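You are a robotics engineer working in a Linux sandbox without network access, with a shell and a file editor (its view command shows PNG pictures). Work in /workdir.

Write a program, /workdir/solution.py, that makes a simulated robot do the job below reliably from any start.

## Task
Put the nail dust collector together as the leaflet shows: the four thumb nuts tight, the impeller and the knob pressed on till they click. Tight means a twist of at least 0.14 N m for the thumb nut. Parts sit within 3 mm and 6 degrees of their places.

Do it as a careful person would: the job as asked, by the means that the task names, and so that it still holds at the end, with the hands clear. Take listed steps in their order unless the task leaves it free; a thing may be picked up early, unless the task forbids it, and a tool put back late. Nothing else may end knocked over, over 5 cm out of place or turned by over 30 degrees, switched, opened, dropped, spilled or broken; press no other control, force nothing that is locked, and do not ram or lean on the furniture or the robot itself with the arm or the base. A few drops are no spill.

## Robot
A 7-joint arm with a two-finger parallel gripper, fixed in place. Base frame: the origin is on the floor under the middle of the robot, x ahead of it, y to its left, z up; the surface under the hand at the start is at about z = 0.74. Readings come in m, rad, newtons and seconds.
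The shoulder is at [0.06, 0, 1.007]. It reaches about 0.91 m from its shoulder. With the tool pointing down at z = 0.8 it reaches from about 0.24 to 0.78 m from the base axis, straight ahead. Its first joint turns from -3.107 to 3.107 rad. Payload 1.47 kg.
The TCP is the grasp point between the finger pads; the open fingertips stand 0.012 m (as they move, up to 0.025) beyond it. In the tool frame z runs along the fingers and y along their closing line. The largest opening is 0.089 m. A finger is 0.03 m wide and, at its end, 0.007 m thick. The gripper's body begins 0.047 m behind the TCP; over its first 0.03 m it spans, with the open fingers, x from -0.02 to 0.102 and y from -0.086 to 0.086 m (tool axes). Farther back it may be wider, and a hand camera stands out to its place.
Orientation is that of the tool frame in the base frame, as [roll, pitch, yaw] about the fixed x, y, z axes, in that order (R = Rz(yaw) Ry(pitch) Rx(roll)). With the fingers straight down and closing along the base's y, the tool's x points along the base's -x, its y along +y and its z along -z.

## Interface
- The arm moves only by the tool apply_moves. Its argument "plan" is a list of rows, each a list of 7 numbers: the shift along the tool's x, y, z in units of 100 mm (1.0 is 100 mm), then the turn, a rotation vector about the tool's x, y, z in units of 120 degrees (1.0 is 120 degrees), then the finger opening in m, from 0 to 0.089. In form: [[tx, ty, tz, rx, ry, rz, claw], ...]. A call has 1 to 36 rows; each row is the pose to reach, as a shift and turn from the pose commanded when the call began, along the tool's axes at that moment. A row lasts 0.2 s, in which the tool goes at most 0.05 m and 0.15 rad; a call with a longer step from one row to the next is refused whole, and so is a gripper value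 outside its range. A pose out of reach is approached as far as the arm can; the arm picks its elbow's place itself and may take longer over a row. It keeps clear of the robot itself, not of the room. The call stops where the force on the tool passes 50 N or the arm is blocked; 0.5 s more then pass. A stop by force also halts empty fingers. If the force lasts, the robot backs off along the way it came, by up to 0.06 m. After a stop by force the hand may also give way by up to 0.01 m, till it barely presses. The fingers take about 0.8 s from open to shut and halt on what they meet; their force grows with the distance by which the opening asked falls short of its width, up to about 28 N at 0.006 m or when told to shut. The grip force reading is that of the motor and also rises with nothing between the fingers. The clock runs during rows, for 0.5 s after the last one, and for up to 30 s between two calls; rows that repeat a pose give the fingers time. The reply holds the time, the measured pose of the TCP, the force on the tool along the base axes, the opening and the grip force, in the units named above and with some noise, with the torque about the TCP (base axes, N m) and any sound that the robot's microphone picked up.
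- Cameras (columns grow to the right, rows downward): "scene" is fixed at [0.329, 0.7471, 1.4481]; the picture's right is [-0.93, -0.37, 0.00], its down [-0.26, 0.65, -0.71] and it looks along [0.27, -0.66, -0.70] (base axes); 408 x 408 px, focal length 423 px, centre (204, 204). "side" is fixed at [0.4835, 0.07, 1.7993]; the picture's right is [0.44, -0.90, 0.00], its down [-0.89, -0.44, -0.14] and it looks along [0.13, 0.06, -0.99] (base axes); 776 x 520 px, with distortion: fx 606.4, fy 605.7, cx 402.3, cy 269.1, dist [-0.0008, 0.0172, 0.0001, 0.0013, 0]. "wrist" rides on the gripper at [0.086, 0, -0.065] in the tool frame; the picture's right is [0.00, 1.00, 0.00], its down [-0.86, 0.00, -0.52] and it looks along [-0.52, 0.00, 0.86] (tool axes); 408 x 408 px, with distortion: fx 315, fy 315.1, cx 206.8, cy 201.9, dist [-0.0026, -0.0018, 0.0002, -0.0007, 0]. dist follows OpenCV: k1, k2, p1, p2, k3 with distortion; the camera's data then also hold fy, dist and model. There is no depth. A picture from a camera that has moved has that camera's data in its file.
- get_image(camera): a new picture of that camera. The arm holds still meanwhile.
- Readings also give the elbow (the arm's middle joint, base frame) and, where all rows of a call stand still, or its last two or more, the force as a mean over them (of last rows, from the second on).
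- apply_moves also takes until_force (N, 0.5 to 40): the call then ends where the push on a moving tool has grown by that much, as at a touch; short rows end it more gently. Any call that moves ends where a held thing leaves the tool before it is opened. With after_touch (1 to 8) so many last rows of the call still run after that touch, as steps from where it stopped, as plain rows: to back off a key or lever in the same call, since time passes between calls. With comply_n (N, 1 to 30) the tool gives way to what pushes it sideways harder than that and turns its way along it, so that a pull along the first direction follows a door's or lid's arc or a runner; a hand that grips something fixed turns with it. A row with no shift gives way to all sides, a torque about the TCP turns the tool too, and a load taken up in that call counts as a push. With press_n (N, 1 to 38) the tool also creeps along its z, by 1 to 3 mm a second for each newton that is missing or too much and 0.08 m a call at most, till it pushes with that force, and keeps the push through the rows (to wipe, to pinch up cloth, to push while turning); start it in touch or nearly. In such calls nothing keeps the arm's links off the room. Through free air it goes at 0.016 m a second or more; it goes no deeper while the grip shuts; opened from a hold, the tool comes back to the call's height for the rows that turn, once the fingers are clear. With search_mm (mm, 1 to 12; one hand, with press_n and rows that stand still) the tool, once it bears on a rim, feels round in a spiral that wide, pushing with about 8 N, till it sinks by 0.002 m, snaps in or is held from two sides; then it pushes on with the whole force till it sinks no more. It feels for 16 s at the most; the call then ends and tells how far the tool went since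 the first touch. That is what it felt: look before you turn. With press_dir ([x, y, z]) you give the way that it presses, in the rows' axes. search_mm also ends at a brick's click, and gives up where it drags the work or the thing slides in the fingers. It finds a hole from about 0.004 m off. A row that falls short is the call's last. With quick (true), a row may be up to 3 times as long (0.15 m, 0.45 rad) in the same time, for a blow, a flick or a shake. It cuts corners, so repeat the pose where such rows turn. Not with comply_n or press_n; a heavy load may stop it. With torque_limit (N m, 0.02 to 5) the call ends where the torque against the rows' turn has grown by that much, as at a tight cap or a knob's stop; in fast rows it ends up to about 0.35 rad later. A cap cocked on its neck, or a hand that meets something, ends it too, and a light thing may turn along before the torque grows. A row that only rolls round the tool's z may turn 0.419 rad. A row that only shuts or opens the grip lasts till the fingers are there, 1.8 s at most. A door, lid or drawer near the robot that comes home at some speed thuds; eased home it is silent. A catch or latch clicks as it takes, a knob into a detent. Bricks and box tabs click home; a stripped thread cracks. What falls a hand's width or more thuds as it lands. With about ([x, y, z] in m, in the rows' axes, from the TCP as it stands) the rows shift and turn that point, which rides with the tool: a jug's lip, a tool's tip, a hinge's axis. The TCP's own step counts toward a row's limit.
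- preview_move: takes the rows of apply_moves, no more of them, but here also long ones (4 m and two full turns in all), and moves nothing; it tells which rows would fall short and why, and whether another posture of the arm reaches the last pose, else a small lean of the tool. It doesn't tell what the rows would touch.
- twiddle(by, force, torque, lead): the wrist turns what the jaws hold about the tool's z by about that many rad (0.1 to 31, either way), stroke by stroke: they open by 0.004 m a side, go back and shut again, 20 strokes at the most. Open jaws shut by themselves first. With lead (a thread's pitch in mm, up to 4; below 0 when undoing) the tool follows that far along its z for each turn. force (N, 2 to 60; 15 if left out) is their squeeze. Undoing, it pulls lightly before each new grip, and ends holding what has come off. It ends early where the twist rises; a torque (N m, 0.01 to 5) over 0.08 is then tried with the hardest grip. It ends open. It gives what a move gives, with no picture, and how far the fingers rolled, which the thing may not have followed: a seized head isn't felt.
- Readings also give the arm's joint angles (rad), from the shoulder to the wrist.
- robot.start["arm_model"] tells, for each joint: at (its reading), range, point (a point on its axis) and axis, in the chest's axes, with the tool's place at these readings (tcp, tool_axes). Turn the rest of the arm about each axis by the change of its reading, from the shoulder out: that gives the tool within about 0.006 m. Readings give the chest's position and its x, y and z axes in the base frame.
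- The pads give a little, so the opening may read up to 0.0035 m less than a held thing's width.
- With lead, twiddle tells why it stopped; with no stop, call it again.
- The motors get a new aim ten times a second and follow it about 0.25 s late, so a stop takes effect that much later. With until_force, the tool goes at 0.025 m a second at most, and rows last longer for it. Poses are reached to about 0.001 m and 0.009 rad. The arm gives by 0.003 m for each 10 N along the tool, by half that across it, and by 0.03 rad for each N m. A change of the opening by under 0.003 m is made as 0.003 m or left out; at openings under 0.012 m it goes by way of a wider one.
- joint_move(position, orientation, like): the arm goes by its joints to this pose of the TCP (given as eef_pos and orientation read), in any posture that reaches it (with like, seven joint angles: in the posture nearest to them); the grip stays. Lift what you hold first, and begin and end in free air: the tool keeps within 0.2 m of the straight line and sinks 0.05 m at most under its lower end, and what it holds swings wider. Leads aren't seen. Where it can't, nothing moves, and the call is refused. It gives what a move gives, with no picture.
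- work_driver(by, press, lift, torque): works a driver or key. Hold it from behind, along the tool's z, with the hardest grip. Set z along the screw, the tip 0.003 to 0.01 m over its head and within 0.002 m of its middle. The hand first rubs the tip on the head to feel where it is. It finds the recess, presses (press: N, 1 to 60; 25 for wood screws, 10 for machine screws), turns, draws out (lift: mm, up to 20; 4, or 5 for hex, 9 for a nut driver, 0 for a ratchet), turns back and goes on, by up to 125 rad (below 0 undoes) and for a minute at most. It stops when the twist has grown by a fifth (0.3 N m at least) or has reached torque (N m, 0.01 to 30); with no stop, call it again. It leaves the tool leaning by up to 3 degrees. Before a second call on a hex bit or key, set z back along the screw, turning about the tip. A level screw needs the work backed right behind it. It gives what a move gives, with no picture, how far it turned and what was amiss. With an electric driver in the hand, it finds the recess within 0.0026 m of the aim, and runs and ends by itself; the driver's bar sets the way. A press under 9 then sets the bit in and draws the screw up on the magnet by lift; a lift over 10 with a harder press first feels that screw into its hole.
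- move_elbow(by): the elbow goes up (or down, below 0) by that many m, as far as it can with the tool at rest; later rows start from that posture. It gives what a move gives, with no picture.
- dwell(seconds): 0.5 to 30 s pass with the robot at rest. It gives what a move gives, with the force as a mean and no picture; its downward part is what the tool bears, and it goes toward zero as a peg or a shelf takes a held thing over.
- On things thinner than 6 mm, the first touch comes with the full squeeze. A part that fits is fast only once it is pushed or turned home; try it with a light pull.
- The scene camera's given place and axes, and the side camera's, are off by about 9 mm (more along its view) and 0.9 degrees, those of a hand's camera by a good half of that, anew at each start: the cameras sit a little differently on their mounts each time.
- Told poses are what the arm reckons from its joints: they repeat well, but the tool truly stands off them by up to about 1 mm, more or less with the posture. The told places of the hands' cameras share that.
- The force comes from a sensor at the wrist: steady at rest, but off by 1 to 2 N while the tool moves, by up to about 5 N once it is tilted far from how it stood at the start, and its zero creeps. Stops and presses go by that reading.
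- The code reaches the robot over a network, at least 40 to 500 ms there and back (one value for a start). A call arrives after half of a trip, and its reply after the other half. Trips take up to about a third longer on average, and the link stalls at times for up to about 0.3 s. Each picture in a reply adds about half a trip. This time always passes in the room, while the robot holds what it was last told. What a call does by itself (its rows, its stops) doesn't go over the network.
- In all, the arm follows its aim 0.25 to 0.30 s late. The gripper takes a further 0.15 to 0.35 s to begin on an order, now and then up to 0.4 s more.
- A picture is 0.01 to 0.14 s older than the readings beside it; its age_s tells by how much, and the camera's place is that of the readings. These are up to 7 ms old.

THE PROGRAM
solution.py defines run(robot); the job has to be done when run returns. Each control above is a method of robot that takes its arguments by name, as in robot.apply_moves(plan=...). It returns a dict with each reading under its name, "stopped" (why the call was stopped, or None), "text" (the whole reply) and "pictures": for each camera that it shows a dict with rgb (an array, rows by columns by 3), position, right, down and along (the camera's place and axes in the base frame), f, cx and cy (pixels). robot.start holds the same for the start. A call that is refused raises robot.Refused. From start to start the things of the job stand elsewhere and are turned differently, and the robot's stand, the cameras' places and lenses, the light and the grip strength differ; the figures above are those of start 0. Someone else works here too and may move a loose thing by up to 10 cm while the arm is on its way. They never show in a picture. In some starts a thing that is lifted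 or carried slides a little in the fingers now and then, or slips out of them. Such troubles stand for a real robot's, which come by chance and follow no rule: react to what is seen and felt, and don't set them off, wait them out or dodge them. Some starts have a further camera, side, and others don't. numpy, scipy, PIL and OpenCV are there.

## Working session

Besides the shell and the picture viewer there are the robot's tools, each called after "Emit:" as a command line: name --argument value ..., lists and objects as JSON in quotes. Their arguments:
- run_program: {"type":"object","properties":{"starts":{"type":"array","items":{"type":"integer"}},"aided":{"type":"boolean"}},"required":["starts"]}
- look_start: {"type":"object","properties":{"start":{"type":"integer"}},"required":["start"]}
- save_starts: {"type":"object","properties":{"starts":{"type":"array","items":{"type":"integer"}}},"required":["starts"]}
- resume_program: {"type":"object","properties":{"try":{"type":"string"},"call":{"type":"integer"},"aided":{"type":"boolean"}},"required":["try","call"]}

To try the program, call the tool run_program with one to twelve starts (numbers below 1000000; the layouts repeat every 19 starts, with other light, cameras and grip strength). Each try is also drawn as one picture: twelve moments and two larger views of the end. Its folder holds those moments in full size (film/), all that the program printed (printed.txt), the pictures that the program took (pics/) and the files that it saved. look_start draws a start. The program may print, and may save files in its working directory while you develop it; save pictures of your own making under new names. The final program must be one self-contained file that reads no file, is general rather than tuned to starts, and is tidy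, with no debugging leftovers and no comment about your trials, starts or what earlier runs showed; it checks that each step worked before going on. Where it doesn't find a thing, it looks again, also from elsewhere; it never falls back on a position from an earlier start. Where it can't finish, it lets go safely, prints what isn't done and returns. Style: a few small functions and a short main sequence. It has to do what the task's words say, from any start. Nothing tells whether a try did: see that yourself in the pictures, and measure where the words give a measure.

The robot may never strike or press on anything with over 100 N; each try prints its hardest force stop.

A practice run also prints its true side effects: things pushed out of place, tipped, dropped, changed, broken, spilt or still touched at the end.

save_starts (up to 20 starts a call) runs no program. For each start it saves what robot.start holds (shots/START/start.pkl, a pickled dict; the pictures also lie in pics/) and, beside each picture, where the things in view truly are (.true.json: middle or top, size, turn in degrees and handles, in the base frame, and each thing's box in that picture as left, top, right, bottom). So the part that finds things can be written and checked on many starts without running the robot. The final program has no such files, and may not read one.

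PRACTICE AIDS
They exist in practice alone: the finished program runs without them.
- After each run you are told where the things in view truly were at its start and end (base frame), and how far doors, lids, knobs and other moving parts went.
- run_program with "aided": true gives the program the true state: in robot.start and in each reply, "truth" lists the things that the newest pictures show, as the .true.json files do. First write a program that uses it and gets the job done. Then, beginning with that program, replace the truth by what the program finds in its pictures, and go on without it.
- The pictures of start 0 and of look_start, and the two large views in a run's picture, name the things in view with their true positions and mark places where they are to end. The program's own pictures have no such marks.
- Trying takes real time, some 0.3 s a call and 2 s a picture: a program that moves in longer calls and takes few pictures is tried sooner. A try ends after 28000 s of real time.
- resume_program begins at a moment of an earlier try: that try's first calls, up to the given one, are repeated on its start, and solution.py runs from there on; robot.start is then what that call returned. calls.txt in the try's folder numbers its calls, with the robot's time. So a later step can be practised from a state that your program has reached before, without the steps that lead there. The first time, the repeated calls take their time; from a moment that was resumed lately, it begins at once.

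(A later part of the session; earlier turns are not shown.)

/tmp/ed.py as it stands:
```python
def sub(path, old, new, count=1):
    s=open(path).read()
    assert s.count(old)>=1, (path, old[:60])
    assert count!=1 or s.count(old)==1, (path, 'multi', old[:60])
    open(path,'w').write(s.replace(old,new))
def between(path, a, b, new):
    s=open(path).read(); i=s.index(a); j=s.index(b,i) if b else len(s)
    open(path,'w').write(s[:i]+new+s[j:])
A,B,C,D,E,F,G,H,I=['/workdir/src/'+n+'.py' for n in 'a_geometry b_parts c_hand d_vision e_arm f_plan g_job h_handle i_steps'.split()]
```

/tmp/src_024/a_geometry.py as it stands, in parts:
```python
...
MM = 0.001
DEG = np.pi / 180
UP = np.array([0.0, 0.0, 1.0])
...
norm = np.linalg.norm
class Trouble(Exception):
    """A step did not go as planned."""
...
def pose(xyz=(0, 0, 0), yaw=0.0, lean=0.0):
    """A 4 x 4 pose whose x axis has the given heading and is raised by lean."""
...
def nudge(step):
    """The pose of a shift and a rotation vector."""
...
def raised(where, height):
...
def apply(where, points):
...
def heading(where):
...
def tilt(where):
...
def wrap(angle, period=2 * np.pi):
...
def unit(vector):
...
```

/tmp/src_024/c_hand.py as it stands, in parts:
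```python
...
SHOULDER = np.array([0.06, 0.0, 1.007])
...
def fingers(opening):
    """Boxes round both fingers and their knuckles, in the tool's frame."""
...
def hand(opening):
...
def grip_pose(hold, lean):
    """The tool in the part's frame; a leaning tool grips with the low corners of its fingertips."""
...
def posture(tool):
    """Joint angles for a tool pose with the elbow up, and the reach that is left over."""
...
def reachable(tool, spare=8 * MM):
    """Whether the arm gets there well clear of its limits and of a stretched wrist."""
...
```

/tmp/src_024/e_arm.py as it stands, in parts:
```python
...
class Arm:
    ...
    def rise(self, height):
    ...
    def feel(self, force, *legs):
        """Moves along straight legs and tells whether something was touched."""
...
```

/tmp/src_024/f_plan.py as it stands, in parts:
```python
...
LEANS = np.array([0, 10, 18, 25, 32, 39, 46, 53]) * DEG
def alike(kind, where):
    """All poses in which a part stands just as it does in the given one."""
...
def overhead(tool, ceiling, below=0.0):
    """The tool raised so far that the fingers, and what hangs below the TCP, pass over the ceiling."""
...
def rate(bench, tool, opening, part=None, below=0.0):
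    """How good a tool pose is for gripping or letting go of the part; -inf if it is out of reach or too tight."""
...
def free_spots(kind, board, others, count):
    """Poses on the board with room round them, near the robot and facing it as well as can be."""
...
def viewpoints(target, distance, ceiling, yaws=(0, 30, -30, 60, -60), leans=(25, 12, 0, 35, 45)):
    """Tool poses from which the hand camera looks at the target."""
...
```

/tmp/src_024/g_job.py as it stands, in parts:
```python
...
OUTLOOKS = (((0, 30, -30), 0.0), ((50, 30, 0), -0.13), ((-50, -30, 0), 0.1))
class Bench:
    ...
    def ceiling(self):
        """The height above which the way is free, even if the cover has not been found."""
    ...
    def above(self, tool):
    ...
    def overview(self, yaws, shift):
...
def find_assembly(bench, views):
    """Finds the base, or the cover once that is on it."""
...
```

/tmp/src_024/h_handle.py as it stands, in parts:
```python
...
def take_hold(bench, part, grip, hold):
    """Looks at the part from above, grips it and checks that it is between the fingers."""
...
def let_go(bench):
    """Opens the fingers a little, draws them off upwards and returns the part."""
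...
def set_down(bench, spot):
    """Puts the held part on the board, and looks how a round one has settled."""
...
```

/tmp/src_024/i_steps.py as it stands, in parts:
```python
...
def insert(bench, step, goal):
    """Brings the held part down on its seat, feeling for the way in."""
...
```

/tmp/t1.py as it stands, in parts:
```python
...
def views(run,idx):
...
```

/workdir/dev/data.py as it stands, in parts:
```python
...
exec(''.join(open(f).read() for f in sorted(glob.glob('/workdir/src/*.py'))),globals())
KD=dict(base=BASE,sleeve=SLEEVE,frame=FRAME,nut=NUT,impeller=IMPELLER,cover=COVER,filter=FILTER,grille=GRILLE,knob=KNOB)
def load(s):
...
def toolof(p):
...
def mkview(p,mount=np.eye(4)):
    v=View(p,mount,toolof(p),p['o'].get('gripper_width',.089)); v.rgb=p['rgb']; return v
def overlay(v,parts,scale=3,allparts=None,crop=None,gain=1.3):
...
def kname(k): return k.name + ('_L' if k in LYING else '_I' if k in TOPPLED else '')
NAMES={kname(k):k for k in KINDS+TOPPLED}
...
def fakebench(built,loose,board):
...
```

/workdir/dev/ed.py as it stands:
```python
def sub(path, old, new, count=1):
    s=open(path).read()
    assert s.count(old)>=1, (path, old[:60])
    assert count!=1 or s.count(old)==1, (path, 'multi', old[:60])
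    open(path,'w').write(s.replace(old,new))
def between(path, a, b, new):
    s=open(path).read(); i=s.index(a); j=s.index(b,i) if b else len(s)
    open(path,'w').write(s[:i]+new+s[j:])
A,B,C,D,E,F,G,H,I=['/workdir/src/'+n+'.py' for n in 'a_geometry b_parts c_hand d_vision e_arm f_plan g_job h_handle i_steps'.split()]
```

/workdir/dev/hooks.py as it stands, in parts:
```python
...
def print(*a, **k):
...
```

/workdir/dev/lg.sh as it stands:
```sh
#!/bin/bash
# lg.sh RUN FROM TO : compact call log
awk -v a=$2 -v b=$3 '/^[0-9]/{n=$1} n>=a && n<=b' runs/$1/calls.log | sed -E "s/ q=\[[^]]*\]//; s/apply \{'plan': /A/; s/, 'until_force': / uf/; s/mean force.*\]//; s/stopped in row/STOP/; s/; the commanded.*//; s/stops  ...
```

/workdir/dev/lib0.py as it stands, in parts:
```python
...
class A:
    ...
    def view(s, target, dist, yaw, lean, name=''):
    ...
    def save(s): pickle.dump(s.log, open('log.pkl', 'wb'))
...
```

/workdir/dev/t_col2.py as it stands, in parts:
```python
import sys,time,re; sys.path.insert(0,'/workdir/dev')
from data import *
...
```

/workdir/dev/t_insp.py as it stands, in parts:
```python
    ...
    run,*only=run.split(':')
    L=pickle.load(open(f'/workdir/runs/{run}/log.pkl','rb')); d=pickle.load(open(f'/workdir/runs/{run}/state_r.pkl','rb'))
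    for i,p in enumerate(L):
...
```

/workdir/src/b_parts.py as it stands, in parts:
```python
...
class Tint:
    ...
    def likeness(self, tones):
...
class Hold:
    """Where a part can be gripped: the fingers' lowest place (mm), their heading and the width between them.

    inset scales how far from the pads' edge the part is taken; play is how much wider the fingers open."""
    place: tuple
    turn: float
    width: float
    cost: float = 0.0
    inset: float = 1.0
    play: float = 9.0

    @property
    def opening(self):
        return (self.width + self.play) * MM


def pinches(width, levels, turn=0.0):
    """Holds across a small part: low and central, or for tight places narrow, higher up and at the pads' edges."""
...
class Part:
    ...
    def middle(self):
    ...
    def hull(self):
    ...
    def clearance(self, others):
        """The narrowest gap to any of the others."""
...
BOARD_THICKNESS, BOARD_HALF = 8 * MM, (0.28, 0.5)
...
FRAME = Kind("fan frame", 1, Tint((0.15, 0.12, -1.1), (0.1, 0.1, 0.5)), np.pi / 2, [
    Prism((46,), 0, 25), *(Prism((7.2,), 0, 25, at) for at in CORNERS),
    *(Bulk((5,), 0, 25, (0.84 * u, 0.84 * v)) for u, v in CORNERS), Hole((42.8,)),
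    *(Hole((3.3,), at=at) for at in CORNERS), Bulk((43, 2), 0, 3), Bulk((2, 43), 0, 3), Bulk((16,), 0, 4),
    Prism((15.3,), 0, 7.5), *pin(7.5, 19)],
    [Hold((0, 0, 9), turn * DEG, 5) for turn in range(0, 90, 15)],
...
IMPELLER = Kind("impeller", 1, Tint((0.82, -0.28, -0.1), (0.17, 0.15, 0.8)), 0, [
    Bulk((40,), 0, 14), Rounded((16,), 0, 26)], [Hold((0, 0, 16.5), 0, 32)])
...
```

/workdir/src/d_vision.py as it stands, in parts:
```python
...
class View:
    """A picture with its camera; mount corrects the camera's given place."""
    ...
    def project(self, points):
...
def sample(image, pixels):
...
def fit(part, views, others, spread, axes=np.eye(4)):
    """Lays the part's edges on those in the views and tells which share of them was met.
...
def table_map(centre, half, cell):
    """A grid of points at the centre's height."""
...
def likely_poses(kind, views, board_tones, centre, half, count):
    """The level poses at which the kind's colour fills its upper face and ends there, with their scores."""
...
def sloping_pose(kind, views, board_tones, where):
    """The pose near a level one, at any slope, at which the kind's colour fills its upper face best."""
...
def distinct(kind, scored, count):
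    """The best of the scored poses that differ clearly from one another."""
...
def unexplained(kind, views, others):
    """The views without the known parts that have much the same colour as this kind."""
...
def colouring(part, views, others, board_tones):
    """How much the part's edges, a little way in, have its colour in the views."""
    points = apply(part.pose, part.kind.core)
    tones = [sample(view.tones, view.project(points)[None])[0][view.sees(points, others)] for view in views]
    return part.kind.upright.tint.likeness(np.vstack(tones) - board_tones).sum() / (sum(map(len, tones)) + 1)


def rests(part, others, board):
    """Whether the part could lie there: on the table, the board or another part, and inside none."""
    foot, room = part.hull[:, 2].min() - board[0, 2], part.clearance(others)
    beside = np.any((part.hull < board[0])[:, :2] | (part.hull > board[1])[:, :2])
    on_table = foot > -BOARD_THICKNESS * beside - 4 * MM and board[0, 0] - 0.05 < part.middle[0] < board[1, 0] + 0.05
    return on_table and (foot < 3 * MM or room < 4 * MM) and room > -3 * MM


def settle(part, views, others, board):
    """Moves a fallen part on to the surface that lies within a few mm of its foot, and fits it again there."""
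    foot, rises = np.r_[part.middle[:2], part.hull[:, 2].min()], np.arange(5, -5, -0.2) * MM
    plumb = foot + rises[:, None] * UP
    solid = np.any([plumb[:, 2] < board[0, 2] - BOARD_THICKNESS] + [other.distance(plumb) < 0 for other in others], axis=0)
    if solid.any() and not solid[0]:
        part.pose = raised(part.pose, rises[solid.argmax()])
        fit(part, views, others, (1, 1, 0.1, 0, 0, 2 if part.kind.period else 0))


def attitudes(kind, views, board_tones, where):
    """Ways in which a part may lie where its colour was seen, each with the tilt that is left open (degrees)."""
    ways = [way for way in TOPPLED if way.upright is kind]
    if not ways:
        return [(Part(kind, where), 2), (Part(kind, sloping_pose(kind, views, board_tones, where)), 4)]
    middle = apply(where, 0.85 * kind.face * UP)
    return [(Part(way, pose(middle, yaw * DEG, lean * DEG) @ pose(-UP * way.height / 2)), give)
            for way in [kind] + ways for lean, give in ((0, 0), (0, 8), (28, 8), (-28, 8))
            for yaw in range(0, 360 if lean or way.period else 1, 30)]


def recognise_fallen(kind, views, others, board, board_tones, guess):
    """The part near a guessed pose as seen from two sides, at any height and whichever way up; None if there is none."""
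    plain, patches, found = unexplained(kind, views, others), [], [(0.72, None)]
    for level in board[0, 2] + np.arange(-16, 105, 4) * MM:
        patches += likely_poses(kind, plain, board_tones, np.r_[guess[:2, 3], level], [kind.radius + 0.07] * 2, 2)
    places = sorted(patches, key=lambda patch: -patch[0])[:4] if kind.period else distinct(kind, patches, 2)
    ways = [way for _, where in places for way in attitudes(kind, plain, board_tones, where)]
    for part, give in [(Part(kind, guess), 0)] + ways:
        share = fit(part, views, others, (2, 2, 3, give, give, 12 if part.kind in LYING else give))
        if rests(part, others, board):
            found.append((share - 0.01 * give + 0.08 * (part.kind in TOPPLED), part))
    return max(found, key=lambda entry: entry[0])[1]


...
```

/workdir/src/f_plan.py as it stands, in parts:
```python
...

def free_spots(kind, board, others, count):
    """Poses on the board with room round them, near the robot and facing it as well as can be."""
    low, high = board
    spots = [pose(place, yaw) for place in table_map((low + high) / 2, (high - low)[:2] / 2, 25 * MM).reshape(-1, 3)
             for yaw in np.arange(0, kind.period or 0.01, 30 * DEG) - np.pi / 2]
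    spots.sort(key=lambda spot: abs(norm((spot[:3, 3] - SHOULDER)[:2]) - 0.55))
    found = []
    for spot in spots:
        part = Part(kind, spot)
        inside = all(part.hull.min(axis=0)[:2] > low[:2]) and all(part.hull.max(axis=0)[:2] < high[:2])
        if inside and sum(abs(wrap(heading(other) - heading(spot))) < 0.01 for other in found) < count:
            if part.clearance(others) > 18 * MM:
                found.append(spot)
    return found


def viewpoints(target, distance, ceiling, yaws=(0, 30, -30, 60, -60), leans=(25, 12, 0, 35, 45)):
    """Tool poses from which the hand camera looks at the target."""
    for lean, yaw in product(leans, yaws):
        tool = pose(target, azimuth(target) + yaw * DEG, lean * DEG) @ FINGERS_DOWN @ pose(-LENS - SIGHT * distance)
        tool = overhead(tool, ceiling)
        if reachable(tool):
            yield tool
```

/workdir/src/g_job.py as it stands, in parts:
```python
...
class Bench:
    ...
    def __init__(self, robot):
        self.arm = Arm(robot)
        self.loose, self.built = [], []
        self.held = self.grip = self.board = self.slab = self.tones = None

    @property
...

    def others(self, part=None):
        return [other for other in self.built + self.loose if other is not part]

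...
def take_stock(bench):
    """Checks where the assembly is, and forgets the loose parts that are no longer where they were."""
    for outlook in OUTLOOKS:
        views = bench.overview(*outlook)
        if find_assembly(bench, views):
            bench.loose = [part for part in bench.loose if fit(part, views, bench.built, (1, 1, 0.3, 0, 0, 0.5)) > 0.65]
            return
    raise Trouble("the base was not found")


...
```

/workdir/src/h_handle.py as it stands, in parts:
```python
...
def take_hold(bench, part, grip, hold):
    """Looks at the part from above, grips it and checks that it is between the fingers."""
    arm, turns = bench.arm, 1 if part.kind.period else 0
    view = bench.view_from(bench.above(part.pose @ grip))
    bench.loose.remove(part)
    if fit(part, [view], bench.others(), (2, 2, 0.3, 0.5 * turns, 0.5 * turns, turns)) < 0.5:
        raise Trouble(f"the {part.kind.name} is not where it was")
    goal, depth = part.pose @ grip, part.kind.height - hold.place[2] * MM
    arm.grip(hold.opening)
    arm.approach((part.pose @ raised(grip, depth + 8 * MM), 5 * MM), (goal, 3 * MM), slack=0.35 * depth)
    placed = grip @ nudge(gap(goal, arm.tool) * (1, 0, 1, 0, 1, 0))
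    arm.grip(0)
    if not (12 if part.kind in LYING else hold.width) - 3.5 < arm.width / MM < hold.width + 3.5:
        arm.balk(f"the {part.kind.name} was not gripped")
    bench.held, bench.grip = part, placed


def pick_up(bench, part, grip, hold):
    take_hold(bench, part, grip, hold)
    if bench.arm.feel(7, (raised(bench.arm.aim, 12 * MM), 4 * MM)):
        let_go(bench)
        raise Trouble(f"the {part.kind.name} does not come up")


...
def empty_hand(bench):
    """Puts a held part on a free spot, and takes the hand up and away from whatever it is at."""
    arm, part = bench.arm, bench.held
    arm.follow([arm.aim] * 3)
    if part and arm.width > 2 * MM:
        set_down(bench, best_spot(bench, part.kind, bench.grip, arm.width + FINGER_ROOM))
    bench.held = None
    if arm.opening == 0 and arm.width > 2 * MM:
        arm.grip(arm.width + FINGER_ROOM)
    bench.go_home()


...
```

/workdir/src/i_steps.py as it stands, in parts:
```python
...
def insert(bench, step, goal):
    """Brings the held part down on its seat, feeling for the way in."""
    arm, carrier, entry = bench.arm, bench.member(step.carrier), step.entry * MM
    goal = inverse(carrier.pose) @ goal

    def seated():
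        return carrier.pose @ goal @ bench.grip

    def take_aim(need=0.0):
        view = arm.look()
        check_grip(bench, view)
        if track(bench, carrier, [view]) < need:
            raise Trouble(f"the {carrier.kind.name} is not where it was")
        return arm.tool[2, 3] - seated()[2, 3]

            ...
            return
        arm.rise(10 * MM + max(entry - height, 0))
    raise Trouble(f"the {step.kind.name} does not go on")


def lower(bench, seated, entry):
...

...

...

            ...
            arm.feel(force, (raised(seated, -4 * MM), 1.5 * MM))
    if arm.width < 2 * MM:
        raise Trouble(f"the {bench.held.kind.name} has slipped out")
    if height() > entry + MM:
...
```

```bash
cd /workdir && cat > /tmp/e1.py <<'EOF'
exec(open('/workdir/dev/ed.py').read())
sub(D,'''    """How much the part's edges, a little way in, have its colour in the views."""''','''    """How much of the part's colour the views show just inside its edges."""''')
sub(D,'''        if rests(part, others, board):
''','''        if rests(part, others, board) and colouring(part, views, others, board_tones) > 0.22:
''')
EOF
python /tmp/e1.py; cat > dev/t_imp.py <<'EOF'
import sys,time; sys.path.insert(0,'/workdir/dev')
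from data import *
for a in sys.argv[1:]:
    run,i=a.split(':'); i=int(i)
    L=pickle.load(open(f'/workdir/runs/{run}/log.pkl','rb')); d=pickle.load(open(f'/workdir/runs/{run}/state_r.pkl','rb'))
    q=L[i]['inspect']; kind=IMPELLER
    vs=[View(x,d['mount'],toolof(x)@d['offset'],x['o']['gripper_width']) for x in L[i-1:i+1]]
    others=[Part(NAMES[n],T) for n,T in q['others']]; board=d['board']; tones=d['tones']; guess=q['guess']
    T=[t for t in L[i]['truth']+L[i-1]['truth'] if 'impeller' in t['name']][0]; print(a,T['centre'],T['tilt'])
    plain=unexplained(kind,vs,others); patches=[]
    for level in board[0, 2] + np.arange(-16, 105, 4) * MM:
        patches += likely_poses(kind, plain, tones, np.r_[guess[:2, 3], level], [kind.radius + 0.07] * 2, 2)
    for s,where in distinct(kind,patches,2):
        print('  patch',round(float(s),2),(where[:3,3]+UP*.013).round(3))
        w=sloping_pose(kind,plain,tones,where); p=Part(kind,w); print('   sloping',p.middle.round(3),round(tilt(w)/DEG), w[:3,2].round(2), round(fit(p,vs,others,(2,2,3,4,4,4)),2),p.middle.round(3),round(tilt(p.pose)/DEG),rests(p,others,board),round(p.clearance(others)/MM,1))
        out=[]
        for lean in (0,15,30):
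            for yaw in range(0,360 if lean else 1,45):
                p=Part(kind,pose(apply(where,.013*UP),yaw*DEG,lean*DEG)@pose(-UP*.013)); sh=fit(p,vs,others,(3,3,4,8,8,8))
                out.append((round(sh,2),p.middle.round(3).tolist(),round(tilt(p.pose)/DEG),p.pose[:2,2].round(2).tolist(),bool(rests(p,others,board)),round(p.clearance(others)/MM,1),round(float(colouring(p,vs,others,tones)),2)))
        for o in sorted(out,reverse=True)[:4]: print('    ',str(o).replace('np.float64',''))
EOF
python dev/t_imp.py 024_start1:60 024_start1:65 024_start4:104 024_start4:111 024_start8:50
```

```text
024_start1:60 [0.606, 0.33, 0.812] 24
  patch 0.26 [0.586 0.321 0.784]
   sloping [0.591 0.32  0.778] 46 [-0.45 -0.56  0.69] 0.43 [0.59  0.317 0.783] 45 False -10.5
     ((0.55), [0.58, 0.322, 0.79], 35, [-0.47, -0.32], False, (-8.6), 0.32)
     ((0.54), [0.579, 0.323, 0.79], 17, [-0.29, 0.04], False, (-7.8), 0.47)
     ((0.51), [0.579, 0.321, 0.789], 23, [-0.33, -0.22], False, (-7.9), 0.4)
     ((0.49), [0.583, 0.325, 0.788], 32, [-0.51, 0.15], False, (-9.9), 0.51)
  patch 0.25 [0.598 0.323 0.772]
   sloping [0.596 0.334 0.8  ] 78 [-0.59 -0.78  0.2 ] 0.48 [0.594 0.332 0.801] 78 False -7.0
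     ((0.52), [0.6, 0.321, 0.767], 34, [0.01, -0.56], False, (-9.1), 0.5)
     ((0.49), [0.604, 0.32, 0.775], 32, [-0.52, -0.05], False, (-10.4), 0.59)
     ((0.49), [0.598, 0.326, 0.769], 22, [-0.24, 0.29], False, (-9.2), 0.59)
     ((0.47), [0.598, 0.325, 0.763], 22, [-0.36, 0.1], False, (-9.2), 0.52)
024_start1:65 [0.606, 0.33, 0.812] 24
  patch 0.28 [0.598 0.324 0.788]
   sloping [0.596 0.32  0.79 ] 42 [-0.44 -0.5   0.74] 0.73 [0.593 0.316 0.796] 45 False -6.9
     ((0.58), [0.593, 0.317, 0.795], 38, [-0.49, -0.38], False, (-6.8), 0.63)
     ((0.52), [0.6, 0.331, 0.791], 31, [-0.05, 0.52], False, (-10.1), 0.73)
     ((0.48), [0.597, 0.323, 0.776], 21, [-0.37, 0.01], False, (-11.5), 0.61)
     ((0.44), [0.599, 0.332, 0.787], 11, [-0.04, -0.18], False, (-11.1), 0.69)
  patch 0.27 [0.6   0.314 0.776]
   sloping [0.595 0.318 0.787] 42 [-0.43 -0.51  0.74] 0.58 [0.594 0.315 0.794] 36 False -6.6
     ((0.58), [0.6, 0.312, 0.763], 10, [0.09, 0.15], False, (-9.2), 0.38)
     ((0.57), [0.607, 0.311, 0.777], 31, [-0.51, -0.01], False, (-11.9), 0.46)
     ((0.57), [0.601, 0.313, 0.764], 0, [-0.0, 0.01], False, (-3.7), 0.36)
     ((0.54), [0.606, 0.308, 0.776], 31, [-0.47, 0.2], False, (-11.4), 0.42)
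024_start4:104 [0.571, 0.255, 0.769] 13
  patch 0.38 [0.573 0.257 0.748]
   sloping [0.558 0.248 0.733] 74 [-0.49 -0.83  0.28] 0.21 [0.56  0.25  0.732] 76 False -5.2
     ((0.54), [0.566, 0.259, 0.758], 10, [-0.17, 0.04], False, (-6.6), 0.85)
     ((0.53), [0.565, 0.259, 0.757], 15, [-0.25, 0.06], False, (-6.9), 0.83)
     ((0.34), [0.569, 0.259, 0.761], 13, [-0.13, 0.19], False, (-6.8), 0.83)
     ((0.33), [0.571, 0.255, 0.75], 12, [-0.04, 0.21], False, (-8.2), 0.71)
  patch 0.34 [0.577 0.257 0.764]
   sloping [0.57  0.244 0.747] 82 [-0.7  -0.7   0.13] 0.0 [0.57  0.244 0.747] 82 False -8.4
     ((1.0), [0.572, 0.255, 0.768], 13, [-0.22, 0.07], False, (-5.9), 0.9)
     ((1.0), [0.572, 0.255, 0.768], 12, [-0.19, 0.08], False, (-6.8), 0.89)
     ((0.98), [0.572, 0.255, 0.768], 15, [-0.23, 0.1], False, (-5.0), 0.9)
     ((0.98), [0.572, 0.255, 0.768], 14, [-0.24, 0.06], False, (-5.5), 0.9)
024_start4:111 [0.571, 0.255, 0.769] 13
  patch 0.37 [0.573 0.257 0.748]
   sloping [0.559 0.248 0.734] 75 [-0.49 -0.83  0.27] 0.33 [0.561 0.252 0.734] 78 False -5.9
     ((0.55), [0.566, 0.258, 0.759], 10, [-0.14, 0.09], False, (-7.0), 0.85)
     ((0.55), [0.565, 0.259, 0.758], 16, [-0.26, 0.08], False, (-6.1), 0.83)
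     ((0.54), [0.566, 0.259, 0.759], 11, [-0.19, 0.03], False, (-6.8), 0.83)
     ((0.5), [0.566, 0.259, 0.758], 15, [-0.25, 0.06], False, (-6.4), 0.82)
  patch 0.33 [0.577 0.255 0.764]
   sloping [0.569 0.244 0.747] 84 [-0.69 -0.72  0.1 ] 0.0 [0.569 0.244 0.747] 84 False -8.3
     ((1.0), [0.572, 0.254, 0.768], 12, [-0.19, 0.07], False, (-6.6), 0.89)
     ((1.0), [0.572, 0.254, 0.768], 9, [-0.15, 0.05], False, (-6.7), 0.87)
     ((0.98), [0.572, 0.255, 0.768], 14, [-0.24, 0.04], False, (-5.7), 0.89)
     ((0.98), [0.572, 0.254, 0.768], 12, [-0.17, 0.11], False, (-7.0), 0.88)
024_start8:50 [0.514, 0.245, 0.763] 173
  patch 0.3 [0.51  0.247 0.755]
   sloping [0.507 0.236 0.764] 71 [-0.82 -0.47  0.33] 0.0 [0.507 0.236 0.764] 71 False -0.4
     ((1.0), [0.514, 0.244, 0.765], 8, [-0.13, 0.02], False, (-8.2), 0.82)
     ((1.0), [0.513, 0.244, 0.765], 4, [-0.07, 0.01], False, (-7.0), 0.8)
     ((1.0), [0.513, 0.244, 0.764], 5, [-0.09, 0.01], False, (-7.0), 0.79)
     ((0.98), [0.514, 0.244, 0.765], 15, [-0.25, -0.03], False, (-7.4), 0.82)
  patch 0.28 [0.516 0.245 0.771]
   sloping [0.504 0.239 0.757] 67 [-0.8  -0.45  0.4 ] 0.46 [0.506 0.242 0.754] 67 False -3.0
     ((1.0), [0.514, 0.244, 0.766], 15, [-0.26, -0.01], False, (-7.0), 0.83)
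     ((1.0), [0.514, 0.244, 0.766], 14, [-0.22, -0.11], False, (-8.9), 0.81)
     ((1.0), [0.514, 0.244, 0.766], 12, [-0.2, 0.02], False, (-8.2), 0.82)
     ((1.0), [0.514, 0.244, 0.766], 11, [-0.18, -0.03], False, (-8.9), 0.82)
```

```bash
cd /workdir && cat > /tmp/t6.py <<'EOF'
import sys; sys.path.insert(0,'/workdir/dev')
from data import *
import data
run='024_start6'; L=pickle.load(open(f'/workdir/runs/{run}/log.pkl','rb')); d=pickle.load(open(f'/workdir/runs/{run}/state_r.pkl','rb'))
q=L[40]['inspect']; P=[Part(NAMES[n],T) for n,T in q['others']]
print([(kname(p.kind),p.middle.round(3).tolist()) for p in P])
b=fakebench(P[:5],P[5:],d['board']); part=[p for p in P if p.kind is FRAME][0]
print(len(free_spots(FRAME,b.board,b.others(part),3)))
for hold in FRAME.handles:
    out=[]
    for lean in np.r_[LEANS,-LEANS[1:3]]:
        g=grip_pose(hold,lean)
        out.append(max(round(float(rate(b,w@g,hold.opening,part,g[2,3])),1) for w in alike(FRAME,part.pose)))
    print(hold.place,round(hold.turn/DEG),out)
g=grip_pose(FRAME.holds[0],0)
for w in alike(FRAME,part.pose):
    t=w@g; print(reachable(t),reachable(overhead(t,b.ceiling(),g[2,3]),.004),posture(t),[(kname(o.kind),round(Part(hand(.014),t).clearance([o])/MM,1)) for o in b.others(part) if Part(hand(.014),t).clearance([o])<.005])
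EOF
python /tmp/t6.py | sed 's/np.float64//g'; rm -f v/a.png; python dev/crop.py 300 2 024_start6:27:0.69,0.244,0.785 024_start6:28:0.69,0.244,0.785
```

```text
[('base', [0.717, 0.152, 0.781]), ('sleeve', [0.759, 0.211, 0.773]), ('sleeve', [0.676, 0.128, 0.773]), ('sleeve', [0.759, 0.128, 0.773]), ('sleeve', [0.676, 0.211, 0.773]), ('cover', [0.708, 0.424, 0.799]), ('filter', [0.759, -0.125, 0.757]), ('grille', [0.546, -0.096, 0.757]), ('impeller', [0.555, 0.319, 0.76]), ('thumb nut', [0.644, 0.003, 0.753]), ('thumb nut', [0.527, 0.198, 0.753]), ('thumb nut', [0.734, 0.011, 0.753]), ('knob', [0.544, 0.099, 0.755]), ('fan frame', [0.691, 0.244, 0.786])]
0
(0, 0, 9) 0 [11.2, 11.8, 11.5, 10.8, 9.5, -inf, -inf, -inf, 11.3, 11.1]
(0, 0, 9) 15 [11.3, 11.8, 11.5, 10.8, -inf, -inf, -inf, -inf, 10.4, -inf]
(0, 0, 9) 30 [11.4, 11.6, 11.5, 10.9, 10.4, -inf, -inf, -inf, 10.8, 10.7]
(0, 0, 9) 45 [11.5, 11.5, 11.5, 11.2, 10.9, 10.7, 10.6, 8.4, 10.9, 11.0]
(0, 0, 9) 60 [11.6, 11.6, 11.5, 11.3, 11.2, 11.2, 11.1, -inf, 11.0, 11.1]
(0, 0, 9) 75 [11.7, 11.7, 11.4, 11.2, 11.2, 11.1, 11.1, -inf, 11.1, 11.2]
(43.2, 0, 7) -90 [7.1, 11.2, 11.2, 11.1, 11.1, 8.6, -inf, -inf, 8.8, 10.5]
(43.2, 0, 7) 90 [11.8, 11.8, 11.5, 10.9, -inf, -inf, -inf, -inf, 7.4, 7.5]
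True True (array([ 0.46972367,  0.94351549,  0.        ,  1.10391165, -0.32351256,
        1.15503253,  0.06557092]), (0.039498242665895744)) [('cover', (-1.1))]
True True (array([ 0.46972367,  0.94351549,  0.        ,  1.10391165, -0.32351256,
        1.15503253, -1.5052254 ]), (0.039498242665895744)) [('cover', (-16.4))]
False False (array([ 0.46972367,  0.94351549,  0.        ,  1.10391165, -0.32351256,
        1.15503253, -3.07602173]), (0.039498242665895744)) []
True True (array([ 0.46972367,  0.94351549,  0.        ,  1.10391165, -0.32351256,
        1.15503253,  1.63636725]), (0.039498242665895744)) []
```

View /workdir/v/a.png

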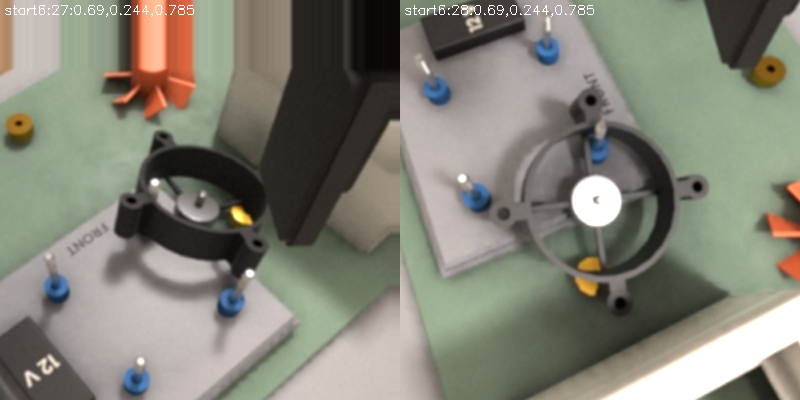

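```bash
cd /workdir && cat > /tmp/e1.py <<'EOF'
exec(open('/workdir/dev/ed.py').read())
between(F,'def free_spots(','def viewpoints(','''def free_spots(kind, board, others, count):
    """Poses on the board with room round them, near the robot; so many for each heading."""
    low, high = board
    spots = [pose(place, yaw) for place in table_map((low + high) / 2, (high - low)[:2] / 2, 20 * MM).reshape(-1, 3)
             for yaw in np.arange(0, kind.period or 0.01, 30 * DEG) - np.pi / 2]
    spots.sort(key=lambda spot: abs(norm((spot[:3, 3] - SHOULDER)[:2]) - 0.55))
    found = []
    for room in (18 * MM, 9 * MM, 3 * MM):
        for part in (Part(kind, spot) for spot in spots):
            if sum(abs(wrap(heading(other) - heading(part.pose))) < 0.01 for other in found) < count:
                if not overhangs(part, board) and part.clearance(others) > room:
                    found.append(part.pose)
        if found:
            break
    return found


''')
between(D,'def rests(','def settle(','''def overhangs(part, board):
    return np.any((part.hull < board[0])[:, :2] | (part.hull > board[1])[:, :2])


def rests(part, others, board):
    """Whether the part could lie there: on the table, the board or another part, and not deep inside one."""
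    foot, room = part.hull[:, 2].min() - board[0, 2], part.clearance(others)
    on_table = foot > -BOARD_THICKNESS * overhangs(part, board) - 4 * MM and abs(part.middle - board.mean(axis=0))[0] < 0.22
    return on_table and (foot < 3 * MM or room < 4 * MM) and room > -np.clip(part.kind.radius / 4, 3 * MM, 10 * MM)


''')
sub(D,'''    if not ways:
        return''','''    if kind.period:
        return''')
sub(D,'''distinct(kind, patches, 2)
''','''distinct(kind, patches, 6 if kind is IMPELLER else 2)
''')
sub(G,'''    """Checks where the assembly is, and forgets the loose parts that are no longer where they were."""
    for outlook in OUTLOOKS:
        views = bench.overview(*outlook)
        if find_assembly(bench, views):
            bench.loose = [part for part in bench.loose if fit(part, views, bench.built, (1, 1, 0.3, 0, 0, 0.5)) > 0.65]
            return
    raise Trouble("the base was not found")
''','''    """Checks where the assembly is, unless something lies on it, and forgets the parts that have gone from their places."""
    for outlook in OUTLOOKS:
        if find_assembly(bench, views := bench.overview(*outlook)):
            break
    if not bench.built:
        raise Trouble("the base was not found")
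    bench.loose = [part for part in bench.loose if fit(part, views, bench.built, (1, 1, 0.3, 0, 0, 0.5)) > 0.65]
''')
sub(G,'''        self.held = self.grip = self.board = self.slab = self.tones = None
''','''        self.held = self.grip = self.width = self.board = self.slab = self.tones = None
''')
sub(G,'''    def others(self, part=None):''','''    @property
    def holding(self):
        """Whether the part that was gripped is still between the fingers."""
        return self.held is not None and self.arm.width > 0.55 * self.width

    def others(self, part=None):''')
sub(H,'''    bench.held, bench.grip = part, placed


def pick_up(bench, part, grip, hold):
    take_hold(bench, part, grip, hold)
    if bench.arm.feel(7, (raised(bench.arm.aim, 12 * MM), 4 * MM)):
        let_go(bench)
        raise Trouble(f"the {part.kind.name} does not come up")
''','''    bench.held, bench.grip, bench.width = part, placed, arm.width


def lift(bench, height):
    """Lifts the held part, and lets go if it is caught on something."""
    if bench.arm.feel(7, (raised(bench.arm.aim, height), 4 * MM)):
        raise Trouble(f"the {let_go(bench).kind.name} does not come up")


def pick_up(bench, part, grip, hold):
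    take_hold(bench, part, grip, hold)
    lift(bench, 12 * MM)
''')
sub(H,'''    if part and arm.width > 2 * MM:
        set_down(''','''    if bench.holding:
        lift(bench, bench.above(arm.aim)[2, 3] - arm.aim[2, 3])
        set_down(''')
sub(I,'''    if arm.width < 2 * MM:
        raise Trouble(f"the {bench.held.kind.name} has slipped out")''','''    if not bench.holding:
        raise Trouble(f"the {bench.held.kind.name} has slipped out")''')
sub(I,'''        arm.rise(10 * MM + max(entry - height, 0))''','''        lift(bench, 10 * MM + max(entry - height, 0))''')
EOF
python /tmp/e1.py; python /tmp/t6.py | sed -n 2p; python dev/t_insp.py 024_start1:60:65:67:72 024_start4:99:104:106:111:113 024_start8:50:59 024_start7:39 024_start11:95 024_start15:76:138 | sed 's/, /,/g'; dev/lg.sh 024_start18 20 75 190 | grep -n -A14 -m1 "held thing" | cut -c1-200
```

```text
4
BAD start1 60 None ([0.606,0.33,0.812],-114.0,24) 5s
BAD start1 65 None ([0.606,0.33,0.812],-114.0,24) 4s
BAD start1 67 None ([0.606,0.33,0.812],-114.0,24) 5s
BAD start1 72 None ([0.606,0.33,0.812],-114.0,24) 4s
ok  start4 99 None ([0.571,0.255,0.769],-107.0,13) 5s
dz+1.7 ok  start4 104 ('impeller',[572.0,255.0,769.5],'y-2 t14') ([0.571,0.255,0.769],-107.0,13) 6s
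dz+0.7 ok  start4 106 ('impeller',[571.7,254.3,768.6],'y-59 t12') ([0.571,0.255,0.769],-107.0,13) 6s
dz+0.0 ok  start4 111 ('impeller',[570.5,254.5,767.4],'y0 t0') ([0.571,0.255,0.769],-107.0,13) 6s
dz+0.4 ok  start4 113 ('impeller',[571.3,254.5,767.5],'y-0 t11') ([0.571,0.255,0.769],-107.0,13) 6s
dz-2.2 BAD start8 50 ('impeller',[511.8,242.8,762.3],'y0 t0') ([0.514,0.245,0.763],129.0,173) 6s
dz-2.2 BAD start8 59 ('impeller',[512.0,242.9,762.5],'y0 t0') ([0.514,0.245,0.763],129.0,173) 6s
dz+1.8 BAD start7 39 ('impeller',[602.6,296.2,759.8],'y0 t0') ([0.629,0.273,0.792],132.0,112) 4s
ok  start11 95 None ([0.541,0.096,0.764],-91.0,6) 6s
ok  start15 76 None ([0.683,-0.004,0.758],90.0,0) 6s
ok  start15 138 None ([0.679,0.028,0.808],88.0,66) 6s
17:26 A36 uf3 t=93.8 p=[0.6589,0.3611,0.8067] o=[-3.136,0.002,0.522] F=[-0.1,0.2,0.4] w=0.0055 STOP 25: the held thing left the tool
18-27 A12 uf5 t=95.5 p=[0.6589,0.3611,0.8067] o=[-3.138,0.002,0.522] F=[0.3,0.3,0.4] w=0.0055 STOP 4
19-28 A12 uf8 t=97.4 p=[0.6589,0.3611,0.8067] o=[-3.138,0.002,0.522] F=[0.4,0.4,0.5] w=0.0055 STOP 5
20-29 PIC 10
21-   fit#10 sleev 0.00 d=[0.0,0.0,0.0] r=[0.0,0.0,0.0] at=[0.6583,0.3593,0.7866] truth[0.659,0.361,0.774] y121.0 t0
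22-   fit#10 sleev 0.00 d=[0.0,0.0,0.0] r=[0.0,0.0,0.0] at=[0.6583,0.3593,0.7866] truth[0.659,0.361,0.774] y121.0 t0
23-   fit#10 sleev 0.00 d=[0.0,0.0,0.0] r=[0.0,0.0,0.0] at=[0.6583,0.3593,0.7866] truth[0.659,0.361,0.774] y121.0 t0
24->> Setback: the sleeve has shifted in the fingers.
25-30 A3 t=99.6 p=[0.6589,0.3611,0.8067] o=[-3.138,0.002,0.522] F=[0.1,0.3,0.1] w=0.0055 
26-31 A23 t=108.0 p=[0.4145,0.5328,0.8916] o=[-3.142,0.002,1.047] F=[1.1,-0.1,-9.3] w=0.0055 
27-32 A19 uf5 t=109.5 p=[0.4135,0.5321,0.8885] o=[-3.14,0.003,1.047] F=[0.6,-0.5,-10.1] w=0.0055 STOP 3
28->> Setback: something is in the hand's way.
29-33 A3 t=111.0 p=[0.4144,0.5324,0.8895] o=[-3.14,0.002,1.047] F=[0.8,-0.2,-9.6] w=0.0055 
30-34 A29 t=120.2 p=[0.6668,0.157,0.8931] o=[3.14,0.002,0.005] F=[-1.5,1.5,-9.4] w=0.0055 
31-35 A20 uf5 t=122.3 p=[0.668,0.1557,0.8765] o=[3.14,-0.002,0.003] F=[-0.5,0.6,-8.4] w=0.0055 STOP 6
```

```bash
cd /workdir && cat > /tmp/t7.py <<'EOF'
import sys,time; sys.path.insert(0,'/workdir/dev')
from data import *
for a in sys.argv[1:]:
    run,i=a.split(':'); i=int(i)
    L=pickle.load(open(f'/workdir/runs/{run}/log.pkl','rb')); d=pickle.load(open(f'/workdir/runs/{run}/state_r.pkl','rb'))
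    q=L[i]['inspect']; kind=IMPELLER
    vs=[View(x,d['mount'],toolof(x)@d['offset'],x['o']['gripper_width']) for x in L[i-1:i+1]]
    others=[Part(NAMES[n],T) for n,T in q['others']]; board=d['board']; tones=d['tones']; guess=q['guess']
    T=[t for t in L[i]['truth']+L[i-1]['truth'] if 'impeller' in t['name']][0]; print(a,T['centre'],T['tilt'], 'angle',np.arccos(unit(vs[0].camera[:3,3]-T['centre'])@unit(vs[1].camera[:3,3]-T['centre']))/DEG)
    plain=unexplained(kind,vs,others); patches=[]
    for level in board[0, 2] + np.arange(-16, 80, 8) * MM:
        for s,where in likely_poses(kind, plain, tones, np.r_[guess[:2, 3], level], [kind.radius + 0.07] * 2, 1):
            out=[]
            for p,give in attitudes(kind,plain,tones,where):
                sh=fit(p,vs,others,(3,3,4,give,give,give)); out.append((round(sh,2),p.middle.round(3).tolist(),round(tilt(p.pose)/DEG),bool(rests(p,others,board)),round(p.clearance(others)/MM,1)))
            print('  ',round(float(s),2),(where[:3,3]+UP*.013).round(3),str(max(out)).replace('np.float64',''))
EOF
python /tmp/t7.py 024_start1:60 024_start1:65
```

```text
024_start1:60 [0.606, 0.33, 0.812] 24 angle 53.549106415798676
   0.23 [0.588 0.299 0.744] (0.0, [0.588, 0.299, 0.743], 28, False, (-8.9))
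   0.23 [0.59  0.305 0.752] ((0.92), [0.591, 0.305, 0.751], 28, False, (-9.2))
   0.24 [0.596 0.315 0.76 ] ((0.73), [0.598, 0.316, 0.758], 28, False, (-9.1))
   0.25 [0.596 0.319 0.768] ((0.87), [0.599, 0.318, 0.761], 33, False, (-9.1))
   0.26 [0.596 0.325 0.776] ((0.53), [0.603, 0.326, 0.775], 22, False, (-10.2))
   0.26 [0.586 0.321 0.784] ((0.55), [0.592, 0.316, 0.789], 29, True, (-7.8))
   0.25 [0.586 0.319 0.792] ((0.67), [0.588, 0.318, 0.793], 34, True, (-6.9))
   0.24 [0.594 0.341 0.8  ] ((0.71), [0.592, 0.342, 0.789], 31, True, (-8.6))
   0.24 [0.598 0.345 0.808] ((0.54), [0.595, 0.351, 0.814], 7, True, (-6.7))
   0.23 [0.6   0.349 0.816] ((0.61), [0.593, 0.352, 0.813], 27, True, (-7.0))
   0.2 [0.608 0.351 0.824] ((0.58), [0.606, 0.342, 0.827], 0, True, (-1.2))
   0.18 [0.614 0.349 0.832] ((0.63), [0.613, 0.342, 0.839], 26, False, (6.2))
024_start1:65 [0.606, 0.33, 0.812] 24 angle 65.11104053051427
   0.24 [0.598 0.282 0.744] (0.0, [0.598, 0.282, 0.743], 28, False, (-8.9))
   0.25 [0.596 0.288 0.752] ((0.47), [0.597, 0.287, 0.76], 23, False, (-9.2))
   0.25 [0.596 0.294 0.76 ] ((0.67), [0.594, 0.299, 0.756], 33, False, (-9.2))
   0.25 [0.596 0.304 0.768] ((0.74), [0.596, 0.307, 0.759], 31, False, (-9.1))
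   0.27 [0.6   0.314 0.776] ((0.8), [0.601, 0.312, 0.765], 31, False, (-9.1))
   0.27 [0.598 0.32  0.784] ((0.48), [0.597, 0.32, 0.78], 29, False, (-12.8))
   0.27 [0.592 0.322 0.792] ((0.61), [0.589, 0.319, 0.798], 44, True, (-6.8))
   0.24 [0.588 0.318 0.8  ] ((0.6), [0.588, 0.315, 0.799], 39, True, (-7.0))
   0.26 [0.596 0.342 0.808] ((0.65), [0.596, 0.337, 0.799], 28, True, (-7.0))
   0.24 [0.6   0.35  0.816] ((0.49), [0.6, 0.347, 0.82], 24, True, (-6.8))
   0.19 [0.608 0.352 0.824] ((0.56), [0.614, 0.352, 0.832], 24, True, (2.9))
   0.17 [0.59  0.32  0.832] ((0.57), [0.594, 0.321, 0.837], 31, True, (1.1))
```

```bash
cd /workdir && cat > /tmp/t8.py <<'EOF'
import sys,time; sys.path.insert(0,'/workdir/dev')
from data import *
# space carving of the upright impeller from many pictures
acc={}
Z=[1,4,7,10,13]
N=0;S=0
for run in sorted(glob.glob('/workdir/runs/023_*')):
    L=pickle.load(open(f'{run}/log.pkl','rb')); d=pickle.load(open(f'{run}/state_r.pkl','rb'))
    imp=[Part(NAMES[n],T) for n,T in d['loose'] if n=='impeller'][0]
    for p in L:
        T=[t for t in p['truth'] or [] if 'impeller' in t['name'] and norm(imp.middle-t['centre'])<.004]
        if not T: continue
        v=View(p,d['mount'],toolof(p)@d['offset'],p['o']['gripper_width'])
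        if norm(v.camera[:3,3]-imp.middle)>.3: continue
        W=pose(imp.pose[:3,3],T[0]['yaw']*DEG)
        g=np.vstack([table_map(UP*z*MM,(.045,.045),.0003) for z in Z]); P=apply(W,g); uv=v.project(P)
        c=sample(v.clear,uv); N=N+c; S=S+c*(IMPELLER.tint.likeness(sample(v.tones,uv)-d['tones'])>.1)
print(N.max())
im=(np.clip((S/(N+.01)-.5)*2,0,1)**2*255).astype(np.uint8); im=np.hstack(np.split(im,len(Z))); cv2.imwrite('/workdir/v/a.png',im)
np.save('/tmp/carve.npy',S/(N+.01))
EOF
rm -f v/a.png; python /tmp/t8.py
```

```text
158.8125
```

View /workdir/v/a.png

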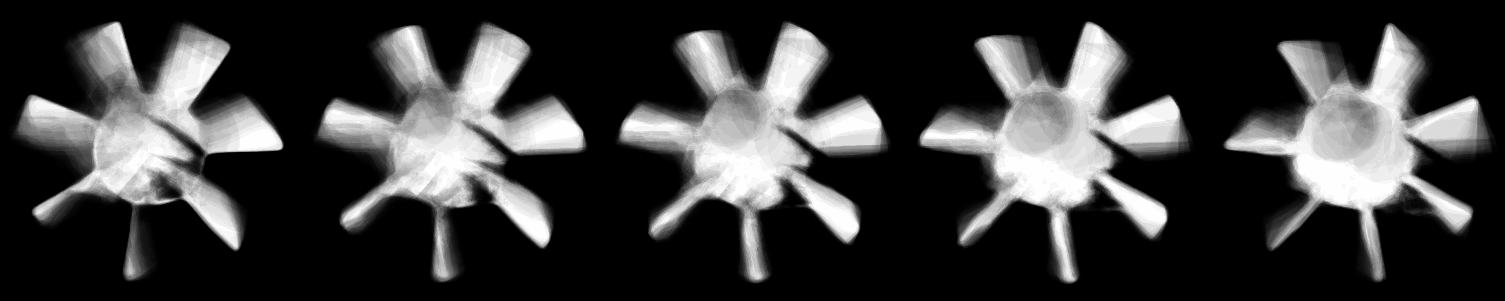

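```bash
cd /workdir && cat > /tmp/t9.py <<'EOF'
import sys,time; sys.path.insert(0,'/workdir/dev')
from data import *
BL=np.array([(r*np.cos(a),r*np.sin(a),z) for k in range(7) for z in (1,7,13) for r in (22,30,38) for a in [k*2*np.pi/7+(z-7)*1.6*DEG]]+[(15*np.cos(a),15*np.sin(a),z) for a in np.arange(0,6.2,.45) for z in (1,24)])*MM
def search(points,views,maps,where,seed=0):
    random=np.random.default_rng(seed); c=UP*.011; points=points-c
    face, steps = where @ pose(c), np.zeros((1, 6))
    for scale in 0.75 ** np.arange(12):
        steps = random.choice(steps, 1200) + scale * random.normal(0, (0.01, 0.01, 0.015, 0.3, 0.3, 0.3), (1200, 6))
        moved = apply(face, points @ Rotation.from_rotvec(-steps[:, 3:]).as_matrix() + steps[:, None, :3])
        scores = sum(sample(cv2.GaussianBlur(likeness, (0, 0), 4 * scale), view.project(moved)).mean(axis=1) for likeness, view in zip(maps, views))
        steps = steps[np.argsort(-scores)[:40]]
    return scores.max()/2, face @ nudge(steps[0]) @ pose(-c)
for a in sys.argv[1:]:
    run,i=a.split(':'); i=int(i)
    L=pickle.load(open(f'/workdir/runs/{run}/log.pkl','rb')); d=pickle.load(open(f'/workdir/runs/{run}/state_r.pkl','rb'))
    q=L[i]['inspect']; kind=IMPELLER
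    vs=[View(x,d['mount'],toolof(x)@d['offset'],x['o']['gripper_width']) for x in L[i-1:i+1]]
    others=[Part(NAMES[n],T) for n,T in q['others']]; board=d['board']; tones=d['tones']; guess=q['guess']
    T=[t for t in L[i]['truth']+L[i-1]['truth'] if 'impeller' in t['name']][0]; print(a,T['centre'],T['tilt'])
    plain=unexplained(kind,vs,others); patches=[]
    for level in board[0, 2] + np.arange(-16, 105, 4) * MM:
        patches += likely_poses(kind, plain, tones, np.r_[guess[:2, 3], level], [kind.radius + 0.07] * 2, 2)
    maps = [(view.clear * kind.tint.likeness(view.tones - tones)**.3).astype(np.float32) for view in plain]
    for s,where in sorted(patches,key=lambda p:-p[0])[:4]:
        for flip in (0,np.pi):
            t=time.time(); sc,w=search(BL,plain,maps,where@pose(UP*.013)@nudge([0,0,0,flip,0,0])@pose(-UP*.013)); p=Part(kind,w)
            print('   ',round(sc,2),p.middle.round(3),round(np.arccos(w[2,2])/DEG),round(fit(p,vs,others,(1,1,1,2,2,0)),2),f'{time.time()-t:.1f}s')
EOF
python /tmp/t9.py 024_start1:60 024_start1:65 024_start4:104 024_start8:50 024_start7:39 024_start7:46
```

```text
024_start1:60 [0.606, 0.33, 0.812] 24
    0.81 [0.59  0.325 0.795] 68 0.11 0.3s
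    0.8 [0.598 0.338 0.801] 97 0.46 0.3s
    0.81 [0.592 0.324 0.801] 68 0.13 0.2s
    0.81 [0.599 0.338 0.798] 94 0.43 0.2s
    0.81 [0.592 0.324 0.801] 68 0.17 0.3s
    0.81 [0.597 0.336 0.798] 95 0.36 0.3s
    0.81 [0.592 0.324 0.801] 69 0.13 0.3s
    0.81 [0.598 0.338 0.798] 94 0.32 0.2s
024_start1:65 [0.606, 0.33, 0.812] 24
    0.79 [0.594 0.323 0.802] 61 0.24 0.3s
    0.77 [0.599 0.335 0.803] 101 0.38 0.3s
    0.79 [0.588 0.325 0.798] 64 0.28 0.3s
    0.77 [0.599 0.335 0.804] 102 0.38 0.2s
    0.79 [0.588 0.325 0.797] 64 0.28 0.3s
    0.77 [0.601 0.334 0.799] 100 0.29 0.3s
    0.79 [0.588 0.325 0.798] 64 0.24 0.3s
    0.77 [0.601 0.334 0.799] 100 0.26 0.3s
024_start4:104 [0.571, 0.255, 0.769] 13
    0.93 [0.571 0.255 0.767] 14 1.0 0.2s
    0.9 [0.574 0.254 0.755] 166 0.0 0.2s
    0.93 [0.571 0.254 0.767] 13 0.98 0.3s
    0.9 [0.574 0.254 0.755] 167 0.0 0.2s
    0.93 [0.571 0.255 0.767] 13 1.0 0.2s
    0.9 [0.574 0.253 0.755] 167 0.0 0.2s
    0.93 [0.571 0.255 0.767] 13 0.98 0.3s
    0.9 [0.574 0.254 0.755] 167 0.0 0.2s
024_start8:50 [0.514, 0.245, 0.763] 173
    0.88 [0.511 0.244 0.774] 8 0.26 0.3s
    0.89 [0.513 0.243 0.763] 172 0.0 0.2s
    0.8 [0.504 0.248 0.755] 68 0.57 0.2s
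    0.89 [0.513 0.243 0.763] 172 0.0 0.2s
    0.88 [0.511 0.244 0.775] 8 0.2 0.3s
    0.89 [0.513 0.243 0.763] 172 0.0 0.2s
    0.88 [0.511 0.244 0.774] 8 0.22 0.2s
    0.89 [0.513 0.244 0.763] 172 0.0 0.3s
024_start7:39 [0.629, 0.273, 0.792] 112
    0.45 [0.571 0.301 0.717] 98 0.4 0.3s
    0.45 [0.571 0.301 0.717] 98 0.5 0.3s
    0.45 [0.578 0.299 0.71 ] 86 0.0 0.2s
    0.45 [0.551 0.312 0.687] 99 0.15 0.3s
    0.45 [0.571 0.301 0.717] 99 0.43 0.3s
    0.45 [0.558 0.308 0.698] 98 0.26 0.3s
    0.45 [0.578 0.299 0.71 ] 86 0.0 0.3s
    0.45 [0.571 0.301 0.718] 99 0.42 0.3s
024_start7:46 [0.629, 0.273, 0.792] 112
    0.43 [0.561 0.304 0.704] 100 0.33 0.3s
    0.44 [0.555 0.307 0.699] 100 0.28 0.3s
    0.44 [0.57 0.3  0.72] 100 0.42 0.3s
    0.44 [0.569 0.3   0.719] 100 0.42 0.3s
    0.44 [0.555 0.307 0.699] 100 0.28 0.3s
    0.44 [0.555 0.307 0.699] 99 0.21 0.2s
    0.44 [0.555 0.307 0.699] 99 0.28 0.3s
    0.44 [0.569 0.301 0.719] 100 0.33 0.3s
```

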